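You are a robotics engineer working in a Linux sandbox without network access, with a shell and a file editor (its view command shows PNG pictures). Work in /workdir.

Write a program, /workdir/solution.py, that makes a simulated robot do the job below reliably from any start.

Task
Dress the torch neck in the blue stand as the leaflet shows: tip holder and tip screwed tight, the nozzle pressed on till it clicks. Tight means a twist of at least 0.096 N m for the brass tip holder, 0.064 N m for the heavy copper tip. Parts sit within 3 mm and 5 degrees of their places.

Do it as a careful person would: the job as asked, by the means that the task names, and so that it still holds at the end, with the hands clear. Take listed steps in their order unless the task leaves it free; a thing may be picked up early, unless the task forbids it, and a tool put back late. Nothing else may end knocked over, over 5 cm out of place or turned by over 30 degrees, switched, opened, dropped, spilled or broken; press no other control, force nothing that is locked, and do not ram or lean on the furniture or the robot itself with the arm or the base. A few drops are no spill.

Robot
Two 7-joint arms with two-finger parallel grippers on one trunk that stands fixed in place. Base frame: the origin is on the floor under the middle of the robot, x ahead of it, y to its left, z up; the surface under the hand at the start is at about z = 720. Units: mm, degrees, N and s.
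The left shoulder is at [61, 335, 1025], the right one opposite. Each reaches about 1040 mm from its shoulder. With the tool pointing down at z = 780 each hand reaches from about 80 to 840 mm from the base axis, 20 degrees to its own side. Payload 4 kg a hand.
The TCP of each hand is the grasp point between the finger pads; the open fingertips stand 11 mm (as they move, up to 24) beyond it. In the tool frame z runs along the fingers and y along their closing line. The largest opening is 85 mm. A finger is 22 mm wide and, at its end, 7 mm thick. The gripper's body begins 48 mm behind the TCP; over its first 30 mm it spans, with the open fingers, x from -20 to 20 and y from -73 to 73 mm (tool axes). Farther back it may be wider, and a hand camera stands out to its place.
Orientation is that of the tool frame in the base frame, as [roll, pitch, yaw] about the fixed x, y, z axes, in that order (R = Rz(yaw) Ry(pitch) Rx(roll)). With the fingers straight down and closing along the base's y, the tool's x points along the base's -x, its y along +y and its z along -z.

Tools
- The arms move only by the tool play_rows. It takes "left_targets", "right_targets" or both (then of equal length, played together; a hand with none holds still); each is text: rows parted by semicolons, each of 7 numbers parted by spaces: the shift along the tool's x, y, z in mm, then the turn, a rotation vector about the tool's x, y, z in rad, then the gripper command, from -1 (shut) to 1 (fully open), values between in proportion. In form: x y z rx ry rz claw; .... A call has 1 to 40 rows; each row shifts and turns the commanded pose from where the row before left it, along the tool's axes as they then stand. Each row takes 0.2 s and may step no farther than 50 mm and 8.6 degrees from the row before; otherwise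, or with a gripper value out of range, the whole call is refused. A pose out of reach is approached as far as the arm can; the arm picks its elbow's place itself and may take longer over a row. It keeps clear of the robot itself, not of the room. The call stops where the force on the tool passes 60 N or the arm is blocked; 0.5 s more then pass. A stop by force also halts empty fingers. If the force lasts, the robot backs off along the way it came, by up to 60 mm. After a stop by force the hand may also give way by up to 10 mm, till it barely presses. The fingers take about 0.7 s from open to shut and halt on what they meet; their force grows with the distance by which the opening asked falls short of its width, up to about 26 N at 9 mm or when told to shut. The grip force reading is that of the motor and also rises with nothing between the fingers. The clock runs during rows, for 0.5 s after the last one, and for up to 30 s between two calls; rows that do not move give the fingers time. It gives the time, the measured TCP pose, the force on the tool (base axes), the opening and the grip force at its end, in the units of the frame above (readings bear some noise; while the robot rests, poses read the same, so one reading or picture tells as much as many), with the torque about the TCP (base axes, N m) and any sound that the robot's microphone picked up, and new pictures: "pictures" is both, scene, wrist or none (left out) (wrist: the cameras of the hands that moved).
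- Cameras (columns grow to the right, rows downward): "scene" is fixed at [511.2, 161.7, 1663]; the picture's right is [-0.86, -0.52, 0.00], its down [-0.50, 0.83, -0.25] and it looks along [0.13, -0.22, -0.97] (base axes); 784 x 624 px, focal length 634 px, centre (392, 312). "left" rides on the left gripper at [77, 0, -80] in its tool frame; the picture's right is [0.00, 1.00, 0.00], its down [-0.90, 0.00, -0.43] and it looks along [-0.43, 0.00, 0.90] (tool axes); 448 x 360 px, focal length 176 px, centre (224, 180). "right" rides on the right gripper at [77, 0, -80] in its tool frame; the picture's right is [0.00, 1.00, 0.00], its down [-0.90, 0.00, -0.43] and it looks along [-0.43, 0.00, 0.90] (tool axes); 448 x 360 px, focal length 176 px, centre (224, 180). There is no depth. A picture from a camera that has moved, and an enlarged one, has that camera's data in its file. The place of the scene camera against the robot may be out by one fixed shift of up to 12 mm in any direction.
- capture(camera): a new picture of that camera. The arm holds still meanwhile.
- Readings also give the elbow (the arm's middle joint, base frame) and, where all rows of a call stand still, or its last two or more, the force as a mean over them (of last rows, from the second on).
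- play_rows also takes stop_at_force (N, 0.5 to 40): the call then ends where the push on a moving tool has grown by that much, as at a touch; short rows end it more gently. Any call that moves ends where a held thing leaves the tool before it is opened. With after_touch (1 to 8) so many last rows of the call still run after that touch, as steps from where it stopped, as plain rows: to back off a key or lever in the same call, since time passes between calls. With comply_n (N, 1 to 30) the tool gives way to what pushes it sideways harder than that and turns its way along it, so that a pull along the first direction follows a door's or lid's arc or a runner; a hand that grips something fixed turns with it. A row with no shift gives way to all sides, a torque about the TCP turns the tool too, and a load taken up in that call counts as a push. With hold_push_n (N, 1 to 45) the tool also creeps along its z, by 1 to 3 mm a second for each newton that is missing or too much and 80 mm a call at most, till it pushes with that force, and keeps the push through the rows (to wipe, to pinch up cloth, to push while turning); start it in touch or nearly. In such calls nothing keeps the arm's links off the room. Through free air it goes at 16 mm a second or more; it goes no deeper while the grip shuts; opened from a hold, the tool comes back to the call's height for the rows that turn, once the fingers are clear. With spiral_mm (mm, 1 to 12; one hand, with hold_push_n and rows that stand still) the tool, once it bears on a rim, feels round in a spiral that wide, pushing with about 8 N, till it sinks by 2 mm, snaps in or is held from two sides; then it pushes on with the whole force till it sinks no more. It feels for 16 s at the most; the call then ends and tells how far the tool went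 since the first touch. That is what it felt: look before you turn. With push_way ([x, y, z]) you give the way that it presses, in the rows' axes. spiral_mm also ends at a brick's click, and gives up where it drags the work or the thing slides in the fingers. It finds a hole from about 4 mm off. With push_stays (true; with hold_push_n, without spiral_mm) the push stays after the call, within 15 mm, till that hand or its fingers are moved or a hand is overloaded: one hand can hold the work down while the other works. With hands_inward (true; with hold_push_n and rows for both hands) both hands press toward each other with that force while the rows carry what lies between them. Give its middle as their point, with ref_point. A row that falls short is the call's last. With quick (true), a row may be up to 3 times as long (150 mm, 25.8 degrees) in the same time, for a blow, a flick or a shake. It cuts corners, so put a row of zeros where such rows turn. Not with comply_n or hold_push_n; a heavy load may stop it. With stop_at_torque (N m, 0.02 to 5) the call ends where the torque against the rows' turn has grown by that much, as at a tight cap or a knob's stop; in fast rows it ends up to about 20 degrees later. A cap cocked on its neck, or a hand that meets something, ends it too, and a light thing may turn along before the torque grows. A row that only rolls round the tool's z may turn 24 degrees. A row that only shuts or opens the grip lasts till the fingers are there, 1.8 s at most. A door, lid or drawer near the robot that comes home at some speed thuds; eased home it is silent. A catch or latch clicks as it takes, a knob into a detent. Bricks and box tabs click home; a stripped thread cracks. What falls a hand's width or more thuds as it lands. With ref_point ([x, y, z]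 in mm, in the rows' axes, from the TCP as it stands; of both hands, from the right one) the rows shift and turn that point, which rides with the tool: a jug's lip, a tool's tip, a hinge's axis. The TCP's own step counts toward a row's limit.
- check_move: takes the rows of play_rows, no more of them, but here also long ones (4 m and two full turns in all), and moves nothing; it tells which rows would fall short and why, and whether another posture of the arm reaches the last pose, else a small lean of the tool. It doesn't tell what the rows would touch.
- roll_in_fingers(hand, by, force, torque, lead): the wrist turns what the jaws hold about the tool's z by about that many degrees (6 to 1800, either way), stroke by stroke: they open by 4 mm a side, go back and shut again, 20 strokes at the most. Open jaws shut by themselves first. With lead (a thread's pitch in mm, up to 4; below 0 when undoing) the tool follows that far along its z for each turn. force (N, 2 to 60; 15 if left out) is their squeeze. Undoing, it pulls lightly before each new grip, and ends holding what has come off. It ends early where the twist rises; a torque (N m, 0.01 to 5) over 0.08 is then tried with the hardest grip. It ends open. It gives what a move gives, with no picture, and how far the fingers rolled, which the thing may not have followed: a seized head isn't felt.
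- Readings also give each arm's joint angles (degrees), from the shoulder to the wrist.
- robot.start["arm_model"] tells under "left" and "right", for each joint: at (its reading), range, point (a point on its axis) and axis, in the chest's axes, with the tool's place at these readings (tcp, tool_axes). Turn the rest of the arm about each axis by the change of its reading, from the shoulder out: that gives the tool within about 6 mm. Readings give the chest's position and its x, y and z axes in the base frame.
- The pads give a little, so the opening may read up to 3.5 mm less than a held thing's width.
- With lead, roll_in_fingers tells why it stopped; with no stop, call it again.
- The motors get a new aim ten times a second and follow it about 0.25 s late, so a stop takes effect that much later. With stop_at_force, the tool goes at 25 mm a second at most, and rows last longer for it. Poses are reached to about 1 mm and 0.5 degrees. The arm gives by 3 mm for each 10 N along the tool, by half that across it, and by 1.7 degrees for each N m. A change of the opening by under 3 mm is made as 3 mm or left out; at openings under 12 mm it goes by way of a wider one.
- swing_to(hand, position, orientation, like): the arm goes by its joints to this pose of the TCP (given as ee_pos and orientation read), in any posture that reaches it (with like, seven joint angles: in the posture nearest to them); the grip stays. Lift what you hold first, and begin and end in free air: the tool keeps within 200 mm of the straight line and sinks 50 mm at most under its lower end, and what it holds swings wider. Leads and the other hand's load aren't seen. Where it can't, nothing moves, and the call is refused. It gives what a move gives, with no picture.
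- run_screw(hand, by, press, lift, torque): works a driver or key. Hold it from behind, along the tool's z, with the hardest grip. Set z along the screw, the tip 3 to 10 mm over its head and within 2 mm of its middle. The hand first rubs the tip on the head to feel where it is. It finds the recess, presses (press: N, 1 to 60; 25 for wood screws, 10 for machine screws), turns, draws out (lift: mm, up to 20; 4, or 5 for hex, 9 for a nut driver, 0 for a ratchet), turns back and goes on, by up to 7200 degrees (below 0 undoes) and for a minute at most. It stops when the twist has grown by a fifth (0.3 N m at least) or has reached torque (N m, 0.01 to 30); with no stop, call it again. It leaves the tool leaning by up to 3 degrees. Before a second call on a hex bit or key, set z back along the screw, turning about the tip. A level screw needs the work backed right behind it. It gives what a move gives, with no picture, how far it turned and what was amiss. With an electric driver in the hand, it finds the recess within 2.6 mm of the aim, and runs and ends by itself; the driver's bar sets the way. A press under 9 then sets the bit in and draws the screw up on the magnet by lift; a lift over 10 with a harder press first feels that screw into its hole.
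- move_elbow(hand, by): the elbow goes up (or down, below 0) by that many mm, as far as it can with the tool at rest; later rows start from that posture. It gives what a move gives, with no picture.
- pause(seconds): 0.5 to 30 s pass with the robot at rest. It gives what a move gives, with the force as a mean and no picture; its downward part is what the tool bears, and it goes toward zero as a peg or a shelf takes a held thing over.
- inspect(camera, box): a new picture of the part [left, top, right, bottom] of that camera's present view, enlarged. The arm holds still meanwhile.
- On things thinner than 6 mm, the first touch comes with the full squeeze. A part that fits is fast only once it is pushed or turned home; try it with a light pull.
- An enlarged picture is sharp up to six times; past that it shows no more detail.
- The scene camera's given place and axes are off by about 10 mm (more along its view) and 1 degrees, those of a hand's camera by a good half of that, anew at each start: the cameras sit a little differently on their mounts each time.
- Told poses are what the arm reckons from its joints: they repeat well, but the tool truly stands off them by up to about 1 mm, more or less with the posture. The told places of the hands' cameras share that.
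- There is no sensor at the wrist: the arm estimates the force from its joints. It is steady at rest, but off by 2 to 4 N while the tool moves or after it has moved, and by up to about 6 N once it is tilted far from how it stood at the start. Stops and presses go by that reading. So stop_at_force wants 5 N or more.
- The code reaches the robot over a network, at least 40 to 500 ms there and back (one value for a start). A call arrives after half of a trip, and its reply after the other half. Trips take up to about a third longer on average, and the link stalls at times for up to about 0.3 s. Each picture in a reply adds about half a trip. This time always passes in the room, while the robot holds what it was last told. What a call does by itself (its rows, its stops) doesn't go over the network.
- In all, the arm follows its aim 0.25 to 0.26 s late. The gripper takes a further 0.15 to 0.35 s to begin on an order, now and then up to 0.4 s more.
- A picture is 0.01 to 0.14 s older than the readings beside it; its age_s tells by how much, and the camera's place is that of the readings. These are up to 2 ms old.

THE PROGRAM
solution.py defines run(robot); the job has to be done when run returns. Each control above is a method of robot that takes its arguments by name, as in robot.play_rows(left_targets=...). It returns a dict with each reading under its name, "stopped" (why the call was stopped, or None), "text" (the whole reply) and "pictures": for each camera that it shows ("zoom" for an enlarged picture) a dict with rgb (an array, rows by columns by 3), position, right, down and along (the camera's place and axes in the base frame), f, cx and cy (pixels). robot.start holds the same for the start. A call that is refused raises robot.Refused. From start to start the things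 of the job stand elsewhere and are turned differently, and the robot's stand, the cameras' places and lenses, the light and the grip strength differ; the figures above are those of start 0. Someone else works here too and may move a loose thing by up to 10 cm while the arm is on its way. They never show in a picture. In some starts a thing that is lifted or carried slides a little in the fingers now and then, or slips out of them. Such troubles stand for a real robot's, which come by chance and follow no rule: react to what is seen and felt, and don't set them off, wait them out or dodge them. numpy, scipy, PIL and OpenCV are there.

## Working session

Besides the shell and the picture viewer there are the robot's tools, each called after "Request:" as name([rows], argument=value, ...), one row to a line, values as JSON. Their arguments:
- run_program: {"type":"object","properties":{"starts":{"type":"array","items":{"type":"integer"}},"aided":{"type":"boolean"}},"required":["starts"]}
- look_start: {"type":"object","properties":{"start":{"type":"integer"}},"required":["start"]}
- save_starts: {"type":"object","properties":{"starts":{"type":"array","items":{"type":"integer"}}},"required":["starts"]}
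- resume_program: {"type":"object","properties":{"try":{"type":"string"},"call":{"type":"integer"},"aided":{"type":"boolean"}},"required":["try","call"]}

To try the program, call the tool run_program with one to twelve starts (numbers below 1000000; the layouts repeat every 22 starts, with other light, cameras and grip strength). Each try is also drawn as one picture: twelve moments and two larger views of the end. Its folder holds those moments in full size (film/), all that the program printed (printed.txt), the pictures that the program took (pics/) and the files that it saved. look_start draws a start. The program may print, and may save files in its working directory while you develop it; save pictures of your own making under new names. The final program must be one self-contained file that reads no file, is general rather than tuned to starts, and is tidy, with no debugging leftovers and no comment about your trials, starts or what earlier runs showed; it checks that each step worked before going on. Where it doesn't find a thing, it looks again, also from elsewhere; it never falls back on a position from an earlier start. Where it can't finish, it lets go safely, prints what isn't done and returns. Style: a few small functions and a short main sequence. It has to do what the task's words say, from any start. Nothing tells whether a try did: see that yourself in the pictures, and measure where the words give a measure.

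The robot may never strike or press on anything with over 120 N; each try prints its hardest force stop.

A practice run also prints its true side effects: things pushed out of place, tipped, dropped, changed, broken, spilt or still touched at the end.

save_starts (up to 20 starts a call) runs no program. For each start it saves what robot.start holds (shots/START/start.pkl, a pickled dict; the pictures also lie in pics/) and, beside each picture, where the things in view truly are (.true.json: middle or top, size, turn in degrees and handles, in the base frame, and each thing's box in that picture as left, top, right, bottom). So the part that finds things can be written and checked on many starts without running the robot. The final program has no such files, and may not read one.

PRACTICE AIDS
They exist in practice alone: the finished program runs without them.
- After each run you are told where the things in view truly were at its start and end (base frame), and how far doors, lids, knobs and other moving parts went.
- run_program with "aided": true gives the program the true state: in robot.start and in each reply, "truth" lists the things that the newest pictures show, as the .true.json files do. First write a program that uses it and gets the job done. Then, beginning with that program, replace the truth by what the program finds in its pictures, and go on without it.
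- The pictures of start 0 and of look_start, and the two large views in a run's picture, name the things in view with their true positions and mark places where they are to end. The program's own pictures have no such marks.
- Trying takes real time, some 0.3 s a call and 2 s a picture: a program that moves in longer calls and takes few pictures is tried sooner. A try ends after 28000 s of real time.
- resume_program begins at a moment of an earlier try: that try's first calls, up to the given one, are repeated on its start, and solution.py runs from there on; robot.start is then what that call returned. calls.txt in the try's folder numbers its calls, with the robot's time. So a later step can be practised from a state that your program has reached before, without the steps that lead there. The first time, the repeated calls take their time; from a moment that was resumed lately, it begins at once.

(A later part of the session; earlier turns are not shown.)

```bash
cd /workdir; for s in 3 10 5 8 9; do echo == $s; cut -c1-210 runs/026_start$s/log.txt | grep -v "candidates\|calibrated"; done
```

```text
== 3
[33 29s] neck candidate 0.71 [630.45  44.38 809.8 ]
[139 303s] identify insulator [524.18 323.   730.  ] [521.58 323.81 724.94] [ 0.   -0.01  1.  ] {'insulator': 0.93}
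[139 303s] grasp [('left', 0.91, True, 0, 0)]
[147 325s] hover insulator 0.96 [-0.21 -0.11 -0.08]
[155 340s] down insulator [ 0.63  0.55 -0.35] [-1.2  0.3 -0.5] 26.5
[158 344s] gripped insulator 0.96 20.3 20.1 [-0.52 -0.27 19.02]
[167 358s] neck left [633.12  39.69 796.74] 0.92
[169 360s] in hand insulator 0.93 0.37 [0.24 0.22 0.21] [0.26 0.22 0.17] 0.24 20.3
[175 375s] lowered insulator 0 0 True 0.77 [ 0.11 -0.44] [-0.4 -1.3  0.7]
[184 388s] sits insulator [ 0.45 -0.25  1.01] 0.79 0.71
[184 388s] DONE insulator ([632.0, 39.0, 804.0], 0)
[210 428s] identify spring [587.46 -69.8  730.  ] [588.   -71.97 727.99] [-0.   -0.01  1.  ] {'spring': 0.49, 'diffuser': 0.72}
[236 464s] identify spring [735.52 202.4  730.  ] [736.63 202.18 723.7 ] [-0.01  0.    1.  ] {'spring': 0.84, 'diffuser': 0.59}
[236 464s] grasp [('left', 1.69, True, 0, 0)]
[245 496s] hover spring 0.88 [-0.43 -0.17  0.54]
[253 510s] down spring [ 0.09 -0.08 -0.87] [-3.  -0.7 -1. ] 25.4
[256 513s] gripped spring 0.9 19.9 19.1 [ 6.07 -0.06 20.55]
[265 531s] neck left [633.27  39.62 796.56] 0.88
[267 533s] in hand spring 0.96 0.62 [ 0.9   0.14 -0.19] [0.68 0.16 0.07] 0.56 19.9
[273 547s] lowered spring 0 0 True 12.32 [-0.42  0.1 ] [ 0.9 -1.7  0.7]
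[282 559s] sits spring [-0.26 -0.14 12.46] 0.76 0.75
[282 559s] DONE spring ([632.0, 39.0, 815.0], 0)
[307 589s] identify holder [628.06 285.98 730.  ] [627.56 283.43 739.61] [ 0.94 -0.33 -0.11] {'holder': 0.81}
[307 589s] grasp [('left', 1.32, True, 6, 90)]
[315 611s] hover holder 0.92 [-0.25  0.04 -0.32]
[319 620s] down holder [-0.01  0.14 -0.14] [ 0.7 -1.3 -0.1] 17.9
[322 624s] gripped holder 0.9 12.9 12.4 [-14.45   0.08  19.94]
[334 646s] neck left [633.54  39.63 797.47] 0.79
[336 648s] in hand holder 0.71 0.1 [-0.48 -0.01  0.1 ] [-0.02 -0.06 -0.38] 1.43 12.9
[340 656s] lowered holder 0 0 True 28.29 [-0.37 -0.18] [-0.6  0.   1.4]
[351 676s] sits holder [ 0.06 -0.   27.95] 0.23 0.78
[357 684s] neck left [633.08  39.74 796.1 ] 0.6
[389 778s] trouble row 1 steps farther than a row can; nothing moved ([632.0, 39.0, 838.0], 0) fit_part:1291 fasten:1272 screw_tight:1200 follow:221 g:1335 call:67 _answer:53
[399 796s] sits holder [ 0.46 -0.03 26.46] 0.19 0.75
[405 804s] neck left [633.27  39.54 797.19] 0.53
[459 932s] screwed holder left 0 90 771.61 180/-0.21/19.5/0 180/-0.09/19.5/2 180/0.08/19.5/0 166!/0.02/19.5/2 180/-0.06/17.2/1 180/-0.07/17.2/0 111!/0.14/17.2/2 166!/-0.11/16.8/1 119!/-0.19/16.8/3 9!/-0.06/17.2
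[468 946s] sits holder [ 0.34 -0.02 21.89] 0.15 0.75
[468 946s] DONE holder ([633.0, 39.0, 835.0], 0)
[494 976s] identify diffuser [588.   -71.97 727.99] [588.06 -71.94 727.88] [-0.   -0.01  1.  ] {'spring': 0.54, 'diffuser': 0.71}
[494 976s] grasp [('right', 0.61, True, 0, 0)]
[502 1004s] hover diffuser 0.75 [0.   0.05 0.76]
[509 1016s] down diffuser [ 0.38 -0.28  0.66] [-1.2  0.  -2.1] 25.4
[512 1021s] gripped diffuser 0.79 19.1 19.2 [ 0.03 -0.25 18.93]
[521 1033s] neck right [632.51  39.35 796.8 ] 0.69
[523 1035s] in hand diffuser 0.81 0.17 [-0.08  0.03 -0.13] [-0.05  0.02 -0.15] 0.18 19.1
[526 1045s] lowered diffuser 0 0 True 36.02 [-0.05 -0.33] [ 0.5 -1.4  1.5]
[535 1057s] sits diffuser [-0.32  0.28 35.43] 0.81 0.73
[535 1057s] DONE diffuser ([632.0, 39.0, 841.0], 0)
[560 1086s] identify tip [ 786.87 -226.22  730.  ] [ 788.41 -226.64  725.61] [-0.56 -0.83 -0.01] {'tip': 0.84}
[560 1086s] grasp [('right', 4.06, False, 6, 84), ('left', 7.74, False, 45, 90)]
[568 1110s] hover tip 0.9 [-0.04 -0.08  0.17]
[575 1123s] down tip [ 0.28 -0.26 -0.1 ] [-0.5 -0.4 -0.2] 17.2
[578 1126s] gripped tip 0.89 11.7 11.7 [-13.99  -0.28  18.86]
[583 1146s] laid [668. -80. 720.] 0.14
[614 1185s] identify tip [668. -80. 728.] [668.83 -79.88 725.23] [ 0.43 -0.9   0.  ] {'tip': 0.9}
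[614 1185s] grasp [('right', 0.42, True, 0, 90)]
[623 1209s] hover tip 0.85 [-0.04 -0.45  0.38]
[631 1223s] down tip [-0.06 -0.13 -0.61] [-0.7 -0.3 -2.3] 17.6
[634 1226s] gripped tip 0.87 11.7 11.7 [-0.13 -0.16 19.37]
[647 1251s] neck right [632.2   40.   796.94] 0.65
[649 1253s] in hand tip 0.64 1.06 [-1.01 -0.1  -0.2 ] [-1.01 -0.1  -0.2 ] 0.69 11.7
[656 1266s] lowered tip 0 0 True 49.49 [ 0.54 -0.5 ] [ 0.2  0.2 -0.3]
[669 1289s] sits tip [ 0.31 -0.35 49.04] 0.48 0.8
[678 1305s] neck left [633.33  39.7  796.14] 0.62
[817 1596s] trouble row 1 steps farther than a row can; nothing moved ([633.0, 39.0, 861.0], 0) fit_part:1291 fasten:1272 screw_tight:1200 follow:221 g:1335 call:67 _answer:53
[817 1596s] the tip could not be fitted run:1307 fit_part:1296
== 10
[33 36s] neck candidate 0.73 [ 649.55 -122.79  809.8 ]
[138 336s] identify insulator [703.28  95.1  730.  ] [702.82  89.37 737.64] [-0. -0.  1.] {'insulator': 0.93}
[138 336s] grasp [('left', 1.21, True, 12, 12)]
[147 362s] hover insulator 0.95 [-0.41 -0.43 -0.5 ]
[154 377s] down insulator [-0.7  -0.25 -0.55] [ 0.3  0.9 -1.3] 26.0
[157 382s] gripped insulator 0.88 20.5 20.1 [ 6.18  0.44 19.33]
[165 397s] neck left [ 646.68 -130.3   797.55] 0.82
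[167 400s] in hand insulator 0.84 0.62 [-1.34  0.16  0.91] [-0.81  0.19  0.18] 0.41 20.5
[173 413s] lowered insulator 0 0 True 19.64 [ 0.05 -0.47] [0.1 0.8 0.3]
[183 435s] sits insulator [ 0.3  -0.35  0.82] 1.39 0.66
[183 435s] DONE insulator ([646.0, -132.0, 804.0], 0)
[211 487s] identify spring [ 789.25 -294.15  730.  ] [ 787.25 -293.04  727.77] [ 0. -0.  1.] {'spring': 0.45, 'diffuser': 0.68}
[239 531s] identify spring [735.52  58.09 730.  ] [736.22  61.99 730.22] [-0.34 -0.73  0.6 ] {'spring': 0.6, 'diffuser': 0.44}
[239 531s] grasp [('left', 1.41, True, 8, 60)]
[248 558s] hover spring 0.7 [-0.14 -0.05  0.21]
[256 573s] down spring [-0.09  0.31 -0.45] [0.6 0.3 0. ] 25.3
[259 578s] gripped spring 0.75 19.6 19.1 [-7.92 -0.14 19.43]
[271 601s] neck left [ 646.71 -130.36  797.41] 0.69
[273 604s] in hand spring 0.9 0.68 [ 0.96 -0.52 -0.37] [ 0.69 -0.54 -0.05] 0.53 19.6
[276 613s] lowered spring 0 0 True 20.3 [-0.03 -0.09] [ 1.4 -0.1 -0.3]
[287 633s] sits spring [ 0.4 -0.5 17.8] 1.26 0.53
[287 633s] trouble the spring is stuck 6 mm too high ([646.0, -131.0, 819.0], 15) fit_part:1291 fasten:1270
[314 673s] identify spring [ 646.71 -130.36  820.11] [ 646.13 -131.2   818.72] [0.27 0.   0.96] {'spring': 0.74, 'diffuser': 0.66}
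[314 673s] grasp [('right', 1.22, True, 10, 6)]
[323 706s] hover spring 0.74 [ 0.22  0.32 -0.03]
[328 719s] down spring [1.11 0.09 0.22] [1.  0.9 0.7] 25.5
[331 723s] gripped spring 0.7 20.0 19.1 [ 2.76  0.15 20.41]
[339 737s] neck right [ 645.49 -131.15  797.23] 0.79
[341 739s] in hand spring 0.97 0.39 [ 0.54 -0.14  0.03] [ 0.45 -0.15  0.14] 1.66 20.0
[345 752s] lowered spring 0 0 True 19.92 [ 0.25 -0.29] [-1.9 -1.3  1.4]
[355 767s] sits spring [-0.09  0.38 13.43] 1.59 0.56
[355 767s] DONE spring ([646.0, -131.0, 819.0], 14)
[382 809s] identify holder [564.78 229.16 730.  ] [563.74 228.59 727.46] [-0.2   0.97 -0.11] {'holder': 0.8}
[382 809s] grasp [('left', 1.1, True, 6, 90)]
[391 836s] hover holder 0.75 [-0.17 -0.24 -0.34]
[399 852s] down holder [-0.01 -0.44  0.27] [ 2.6 -0.4 -1.1] 18.4
[402 856s] gripped holder 0.72 12.9 12.4 [-11.8   -0.03  19.3 ]
[415 883s] neck left [ 646.8  -130.72  796.56] 0.58
[417 885s] in hand holder 0.67 0.33 [-0.34 -0.49  0.28] [-0.13 -0.45 -0.07] 0.95 12.9
[424 899s] lowered holder 0 0 True 29.01 [-0.79  0.09] [-0.4  0.6  0.2]
[437 926s] sits holder [-0.03  0.51 29.1 ] 0.33 0.78
[446 943s] neck right [ 645.36 -131.28  796.53] 0.63
[547 1210s] screwed holder right 0 90 1458.58 180/-0.09/16.8/1 53!/0.16/17.2/1 46!/0.04/16.8/2 208!/0.09/16.8/2 26!/0.19/16.8/3 61!/0.12/16.8/1 169!/0.04/17.2/3 180/0.01/16.8/1 38!/0.15/17.2/0 165!/-0.03/16.8/1
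[556 1227s] sits holder [ 0.21  0.13 23.02] 0.19 0.81
[556 1227s] DONE holder ([645.0, -131.0, 835.0], 0)
[581 1262s] identify diffuser [ 787.25 -293.04  727.77] [ 787.22 -293.    727.63] [-0.  0.  1.] {'spring': 0.47, 'diffuser': 0.72}
[581 1262s] grasp [('right', 0.74, True, 6, 6)]
[590 1293s] hover diffuser 0.76 [0.08 0.27 0.27]
[595 1305s] down diffuser [-0.21 -0.27  0.08] [ 1.5 -0.9 -1.3] 25.3
[598 1309s] gripped diffuser 0.73 19.1 19.2 [ 1.39  0.   18.81]
[607 1327s] neck right [ 645.48 -131.08  796.66] 0.67
[609 1330s] in hand diffuser 0.83 0.62 [ 1.62 -0.49 -1.71] [ 0.95 -0.53 -0.97] 0.61 19.1
[612 1340s] lowered diffuser 0 0 True 35.57 [-0.    0.12] [ 0.5 -0.9 -0.1]
[621 1357s] sits diffuser [-0.1   0.3  35.29] 0.38 0.65
[621 1357s] DONE diffuser ([645.0, -131.0, 841.0], 0)
[646 1393s] identify tip [ 782.09 -233.26  730.  ] [ 784.09 -232.93  725.42] [0.94 0.34 0.01] {'tip': 0.82}
[646 1393s] grasp [('right', 2.74, False, 7, 96)]
[655 1424s] hover tip 0.73 [ 0.6   0.53 -1.42]
[660 1436s] down tip [-0.09 -0.27  0.67] [-3.7  1.3  5.4] 17.9
[663 1440s] gripped tip 0.55 12.0 11.7 [ 4.96 -0.46 20.51]
[669 1463s] laid [584.  16. 720.] -1.5
[701 1513s] identify tip [584.  16. 728.] [582.56  14.85 726.15] [-0.49  0.87  0.01] {'tip': 0.78}
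[701 1513s] grasp [('right', 0.43, True, 1, 90)]
[712 1544s] hover tip 0.83 [-0.93 -1.15 -1.18]
[719 1558s] down tip [-0.18  0.15 -0.17] [0.1 1.2 1. ] 17.2
[722 1562s] gripped tip 0.67 11.5 11.7 [-0.3   0.02 20.04]
[735 1591s] neck right [ 645.33 -131.46  797.56] 0.65
[737 1594s] in hand tip 0.64 1.01 [-1.08  0.03  0.38] [-1.08  0.03  0.38] 2.09 11.5
[744 1606s] lowered tip 0 0 True 50.35 [0.41 0.29] [-0.5  2.  -0.7]
[757 1633s] sits tip [-0.01  0.26 48.1 ] 0.55 0.74
[763 1642s] neck right [ 645.47 -131.27  796.66] 0.68
[857 1866s] trouble row 1 steps farther than a row can; nothing moved ([645.0, -131.0, 863.0], 0) fit_part:1291 fasten:1272 screw_tight:1200 follow:221 g:1335 call:67 _answer:53
[857 1866s] the tip could not be fitted run:1307 fit_part:1296
== 5
[33 32s] neck candidate 0.76 [739.1  142.58 809.8 ]
[141 322s] identify insulator [860.9 445.4 730. ] [863.89 448.88 726.16] [0. 0. 1.] {'insulator': 0.88}
[141 322s] grasp [('left', 1.4, True, 20, 20)]
[149 344s] hover insulator 0.94 [ 0.12  0.02 -0.09]
[157 359s] down insulator [-0.71  0.42  0.2 ] [ 1.8  1.7 -2.4] 26.3
[160 362s] gripped insulator 0.89 20.0 20.1 [-7.46  0.21 20.67]
[169 377s] neck left [737.85 142.65 797.51] 0.89
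[171 379s] in hand insulator 0.93 0.05 [ 0.36 -0.04 -0.35] [ 0.12 -0.04 -0.07] 0.85 20.0
[177 395s] lowered insulator 0 0 True 0.43 [ 0.38 -0.22] [0.  0.7 1. ]
[186 407s] sits insulator [ 0.35 -0.55  1.14] 1.02 0.67
[186 407s] DONE insulator ([738.0, 143.0, 804.0], 180)
[213 452s] identify spring [ 815.52 -198.35  730.  ] [ 813.94 -198.54  727.37] [-0.  0.  1.] {'spring': 0.52, 'diffuser': 0.71}
[240 489s] identify spring [608.96 246.   730.  ] [608.23 246.88 724.42] [-0.01  0.01  1.  ] {'spring': 0.73, 'diffuser': 0.56}
[240 489s] grasp [('left', 1.54, True, 6, 6)]
[248 511s] hover spring 0.92 [0.34 0.15 0.66]
[256 525s] down spring [-0.01 -0.57  0.75] [-1.1  2.2 -0.4] 24.8
[259 528s] gripped spring 0.92 19.6 19.1 [ 5.89 -0.25 22.25]
[260 530s] trouble the spring has turned in the fingers ([608.0, 247.0, 755.0], 0) fit_part:1289 fetch:1259 set_on:1127 upright:1120
[264 549s] laid [588. 168. 720.] -0.29
[292 586s] identify spring [588. 168. 728.] [587.73 166.84 724.41] [0. 0. 1.] {'spring': 0.81, 'diffuser': 0.56}
[292 586s] grasp [('left', 1.41, True, 6, 6)]
[300 608s] hover spring 0.91 [ 0.02 -0.17 -0.23]
[308 622s] down spring [ 0.2  -0.48 -0.27] [-0.7  0.4  0.7] 25.5
[311 625s] gripped spring 0.91 20.0 19.1 [ 2.1  -0.39 20.87]
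[321 650s] neck left [738.16 142.5  797.51] 0.84
[323 652s] in hand spring 0.96 0.57 [ 0.23 -0.59 -0.6 ] [ 0.01 -0.58 -0.32] 0.6 20.0
[329 665s] lowered spring 0 0 True 12.04 [-0.03  0.46] [-0.1 -0.8  0.5]
[339 684s] sits spring [-0.1   0.01 12.59] 1.66 0.73
[339 684s] DONE spring ([738.0, 143.0, 815.0], 0)
[365 717s] identify holder [567.16 360.63 730.  ] [567.08 361.34 727.82] [-0.5  -0.86 -0.11] {'holder': 0.86}
[365 717s] grasp [('left', 1.02, True, 6, 90)]
[374 745s] hover holder 0.79 [ 0.46 -0.14 -0.05]
[382 759s] down holder [-0.25 -0.75 -0.23] [1.2 0.6 0.1] 18.9
[385 763s] gripped holder 0.84 12.9 12.4 [-11.32   0.23  19.58]
[398 789s] neck left [738.3  142.58 797.07] 0.76
[400 791s] in hand holder 0.77 0.45 [-1.36  0.22  0.65] [-0.59  0.2  -0.18] 1.01 12.9
[404 799s] lowered holder 0 0 True 28.83 [-0.27  0.23] [ 1.  -2.1  1.6]
[417 824s] sits holder [-0.43 -0.04 28.41] 0.46 0.74
[423 833s] neck left [737.79 142.41 797.26] 0.59
[604 1239s] screwed holder left 10 60 2412.38 52!/-0.07/19.6/2 22!/-0.02/19.6/2 27!/0.09/19.2/2 96!/0.06/16.6/4 53!/0.08/16.6/2 98!/0.08/16.6/2 156/-0.07/16.6/2 4!/0.24/16.6/3 187/-0.09/16.6/1 119/-0.06/16.6/1 
[614 1256s] sits holder [-0.9   0.67 26.49] 0.93 0.52
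[614 1256s] trouble the holder is not home yet ([737.0, 145.0, 835.0], 0) fit_part:1291 fasten:1276
[620 1266s] sits holder [-0.85  0.87 26.35] 0.66 0.48
[626 1273s] neck left [736.54 144.19 797.5 ] 0.5
[814 1615s] screwed holder left 10 60 2455.55 30!/-0.11/17.0/3 3!/-0.01/17.0/3 66!/0.15/17.0/2 60!/-0.14/16.6/3 62!/-0.18/16.6/2 64!/-0.23/16.6/3 46!/-0.02/18.9/3 79!/0.02/16.6/2 62!/-0.10/16.6/2 61!/0.06/16.6/
[825 1636s] sits holder [-0.32  0.09 28.22] 1.67 0.51
[825 1636s] trouble the holder is not home yet ([735.0, 147.0, 835.0], 0) fit_part:1291 fasten:1276
[825 1636s] the holder could not be fitted run:1307 fit_part:1296
== 8
[36 45s] neck candidate 0.65 [730.75  33.43 809.8 ]
[143 334s] identify insulator [565.97 215.   730.  ] [568.23 216.18 737.85] [ 0.01 -0.    1.  ] {'insulator': 0.94}
[143 334s] grasp [('left', 1.21, True, 11, 12)]
[152 365s] hover insulator 0.96 [-0.04  0.14 -0.2 ]
[156 376s] down insulator [ 0.21 -0.18  0.25] [-1.2 -1.  -0.9] 26.0
[159 379s] gripped insulator 0.92 19.5 20.1 [ 6.14  0.2  20.52]
[170 410s] neck left [729.74  28.78 797.38] 0.94
[172 412s] in hand insulator 0.9 0.31 [0.06 0.32 0.11] [0.06 0.32 0.1 ] 0.3 19.5
[175 423s] lowered insulator 0 0 True 9.55 [0.18 0.11] [ 2.2 -0.3  2.5]
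[185 445s] sits insulator [ 0.38 -0.39  0.89] 0.77 0.76
[185 445s] DONE insulator ([730.0, 29.0, 804.0], 0)
[212 490s] identify spring [651.94 -93.06 730.  ] [653.51 -97.46 737.52] [-0.31  0.03  0.95] {'spring': 0.28, 'diffuser': 0.29}
[238 528s] identify spring [518.21 212.61 730.  ] [517.35 212.41 729.62] [-0.24 -0.76  0.61] {'spring': 0.69, 'diffuser': 0.52}
[238 528s] grasp [('left', 2.22, True, 18, 60)]
[247 558s] hover spring 0.81 [ 0.23 -0.45  1.16]
[251 568s] down spring [ 0.1   0.03 -0.37] [-2.2  0.5 -0.8] 24.8
[254 572s] gripped spring 0.83 19.5 19.1 [-7.86  0.19 20.26]
[266 596s] neck left [730.04  28.78 796.87] 0.87
[268 598s] in hand spring 0.97 0.57 [0.04 0.18 0.77] [0.22 0.17 0.55] 0.29 19.5
[274 610s] lowered spring 0 0 True 20.42 [ 0.2  -0.04] [ 0.5 -0.5 -1.1]
[285 630s] sits spring [ 0.15 -0.28 12.95] 0.97 0.76
[285 630s] DONE spring ([730.0, 29.0, 815.0], 0)
[311 666s] identify holder [579.1  289.03 730.  ] [581.78 288.26 739.59] [-0.94 -0.32 -0.1 ] {'holder': 0.76}
[311 666s] grasp [('left', 1.8, True, 6, 90)]
[320 697s] hover holder 0.89 [-0.37 -0.09  0.69]
[326 709s] down holder [ 1.17 -0.06  0.63] [-1.8 -2.3 -1. ] 18.5
[329 713s] gripped holder 0.9 12.8 12.4 [-15.68   0.32  20.71]
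[342 739s] neck left [729.74  28.72 796.8 ] 0.8
[344 741s] in hand holder 0.83 0.11 [-0.57  0.12  0.4 ] [-0.04  0.1  -0.15] 0.74 12.8
[351 755s] lowered holder 0 0 True 28.75 [-0.17 -0.41] [-0.1 -2.4  0.5]
[364 780s] sits holder [ 0.21 -0.28 29.26] 0.39 0.78
[370 789s] neck left [730.13  28.4  797.41] 0.67
[399 853s] trouble row 1 steps farther than a row can; nothing moved ([725.0, 28.0, 840.0], 0) fit_part:1291 fasten:1272 screw_tight:1200 follow:221 g:1335 call:67 _answer:53
[402 858s] trouble the left arm fell short ([725.0, 28.0, 840.0], 0) fit_part:1291 fasten:1267 height_on_neck:1173 side_views:1096 swing:287 move:230 follow:226
[412 877s] sits holder [-1.48 -0.69 18.46] 0.4 0.3
[412 877s] trouble the holder is not on the neck ([725.0, 28.0, 840.0], 0) fit_part:1291 fasten:1267 height_on_neck:1181
[438 912s] identify holder [581.78 288.26 739.59] [567.53 274.08 731.39] [ 0.8  -0.31  0.51] {'holder': 0.09}
== 9
[34 31s] neck candidate 0.74 [644.78   6.26 809.8 ]
[142 322s] identify insulator [548.06 230.34 730.  ] [546.95 231.24 726.52] [-0. -0.  1.] {'insulator': 0.94}
[142 322s] grasp [('left', 0.91, True, 0, 0)]
[151 351s] hover insulator 0.93 [-0.23  0.18 -0.42]
[153 359s] down insulator [-0.08  0.17  0.3 ] [-1.  -1.3  2. ] 26.0
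[156 364s] gripped insulator 0.9 20.4 20.1 [ 0.04 -0.19 20.08]
[165 382s] neck left [651.52  -5.38 797.54] 0.91
[167 384s] in hand insulator 0.94 0.47 [-0.15  0.43  0.53] [-0.02  0.44  0.36] 0.43 20.4
[173 399s] lowered insulator 0 0 True 0.73 [-0.38  0.2 ] [-1.3  0.7  0.7]
[183 414s] sits insulator [-0.14 -0.21  0.81] 0.77 0.75
[183 414s] DONE insulator ([651.0, -5.0, 804.0], 0)
[208 452s] identify spring [634.03 150.34 730.  ] [634.06 150.01 724.71] [-0.    0.01  1.  ] {'spring': 0.78, 'diffuser': 0.58}
[208 452s] grasp [('left', 1.48, True, 0, 0)]
[216 473s] hover spring 0.93 [ 0.23 -0.18  1.5 ]
[221 484s] down spring [-0.14 -0.09 -0.05] [-0.7 -1.7  1.5] 25.2
[224 488s] gripped spring 0.89 19.6 19.1 [-5.96 -0.11 21.23]
[232 499s] neck left [651.31  -5.39 798.06] 0.81
[234 502s] in hand spring 0.96 0.61 [0.01 0.42 0.72] [0.15 0.42 0.54] 0.44 19.6
[238 511s] lowered spring 0 0 True 20.51 [-0.01 -0.47] [2.1 2.  4.5]
[248 524s] sits spring [ 0.3  -0.04 12.01] 0.87 0.78
[248 524s] DONE spring ([651.0, -5.0, 815.0], 0)
[273 557s] identify holder [711.64 291.24 730.  ] [711.29 290.01 735.02] [ 0.1  -0.88  0.46] {'holder': 0.84}
[273 557s] grasp [('left', 1.14, True, 16, 78)]
[282 587s] hover holder 0.88 [-0.23 -0.17  0.15]
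[289 599s] down holder [ 0.28 -0.5   0.99] [-0.5 -0.1  2.3] 18.4
[292 603s] gripped holder 0.88 12.8 12.4 [-10.92   0.01  22.24]
[306 629s] neck left [650.96  -4.85 798.14] 0.82
[308 631s] in hand holder 0.74 1.28 [-1.21  0.57 -0.32] [-1.21  0.57 -0.32] 0.72 12.8
[313 641s] lowered holder 0 0 False 27.54 [ 0.04 -0.32] [-2.5 -0.6  2.2]
[326 664s] sits holder [ 0.56 -0.37 28.11] 0.32 0.74
[334 680s] neck right [651.64  -5.14 797.09] 0.65
[373 756s] trouble row 1 steps farther than a row can; nothing moved ([651.0, -5.0, 840.0], 0) fit_part:1291 fasten:1272 screw_tight:1200 follow:221 g:1335 call:67 _answer:53
[384 774s] sits holder [ 0.36  0.15 27.44] 0.1 0.78
[391 784s] neck right [651.75  -5.11 797.78] 0.59
[527 1054s] trouble row 1 steps farther than a row can; nothing moved ([651.0, -5.0, 835.0], 0) fit_part:1291 fasten:1272 screw_tight:1200 follow:221 g:1335 call:67 _answer:53
[530 1059s] trouble the right arm fell short ([651.0, -5.0, 835.0], 0) fit_part:1291 fasten:1267 height_on_neck:1173 side_views:1096 swing:287 move:230 follow:226
[541 1080s] sits holder [ 0.05  0.08 22.37] 0.21 0.78
[548 1090s] neck right [651.64  -5.21 797.51] 0.56
[575 1128s] trouble row 1 steps farther than a row can; nothing moved ([651.0, -5.0, 835.0], 0) fit_part:1291 fasten:1272 screw_tight:1200 follow:221 g:1335 call:67 _answer:53
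[578 1132s] trouble the right arm fell short ([651.0, -5.0, 835.0], 0) fit_part:1291 fasten:1267 height_on_neck:1173 side_views:1096 swing:287 move:230 follow:226
[581 1136s] trouble the right arm fell short ([651.0, -5.0, 835.0], 0) fit_part:1291 fasten:1267 height_on_neck:1173 side_views:1096 swing:287 move:230 follow:226
[592 1157s] sits holder [ 0.12  0.07 22.47] 0.28 0.78
[599 1168s] neck right [651.69  -5.34 798.11] 0.55
[654 1245s] trouble row 1 steps farther than a row can; nothing moved ([652.0, -5.0, 835.0], 0) fit_part:1291 fasten:1272 screw_tight:1200 follow:221 g:1335 call:67 _answer:53
[657 1249s] trouble the right arm fell short ([652.0, -5.0, 835.0], 0) fit_part:1291 fasten:1267 height_on_neck:1173 side_views:1096 swing:287 move:230 follow:226
[668 1271s] sits holder [ 0.06  0.23 21.77] 0.16 0.8
[675 1281s] neck right [651.6   -5.15 797.65] 0.54
[703 1325s] trouble row 1 steps farther than a row can; nothing moved ([652.0, -5.0, 835.0], 0) fit_part:1291 fasten:1272 screw_tight:1200 follow:221 g:1335 call:67 _answer:53
[703 1325s] the holder could not be fitted run:1307 fit_part:1296
```

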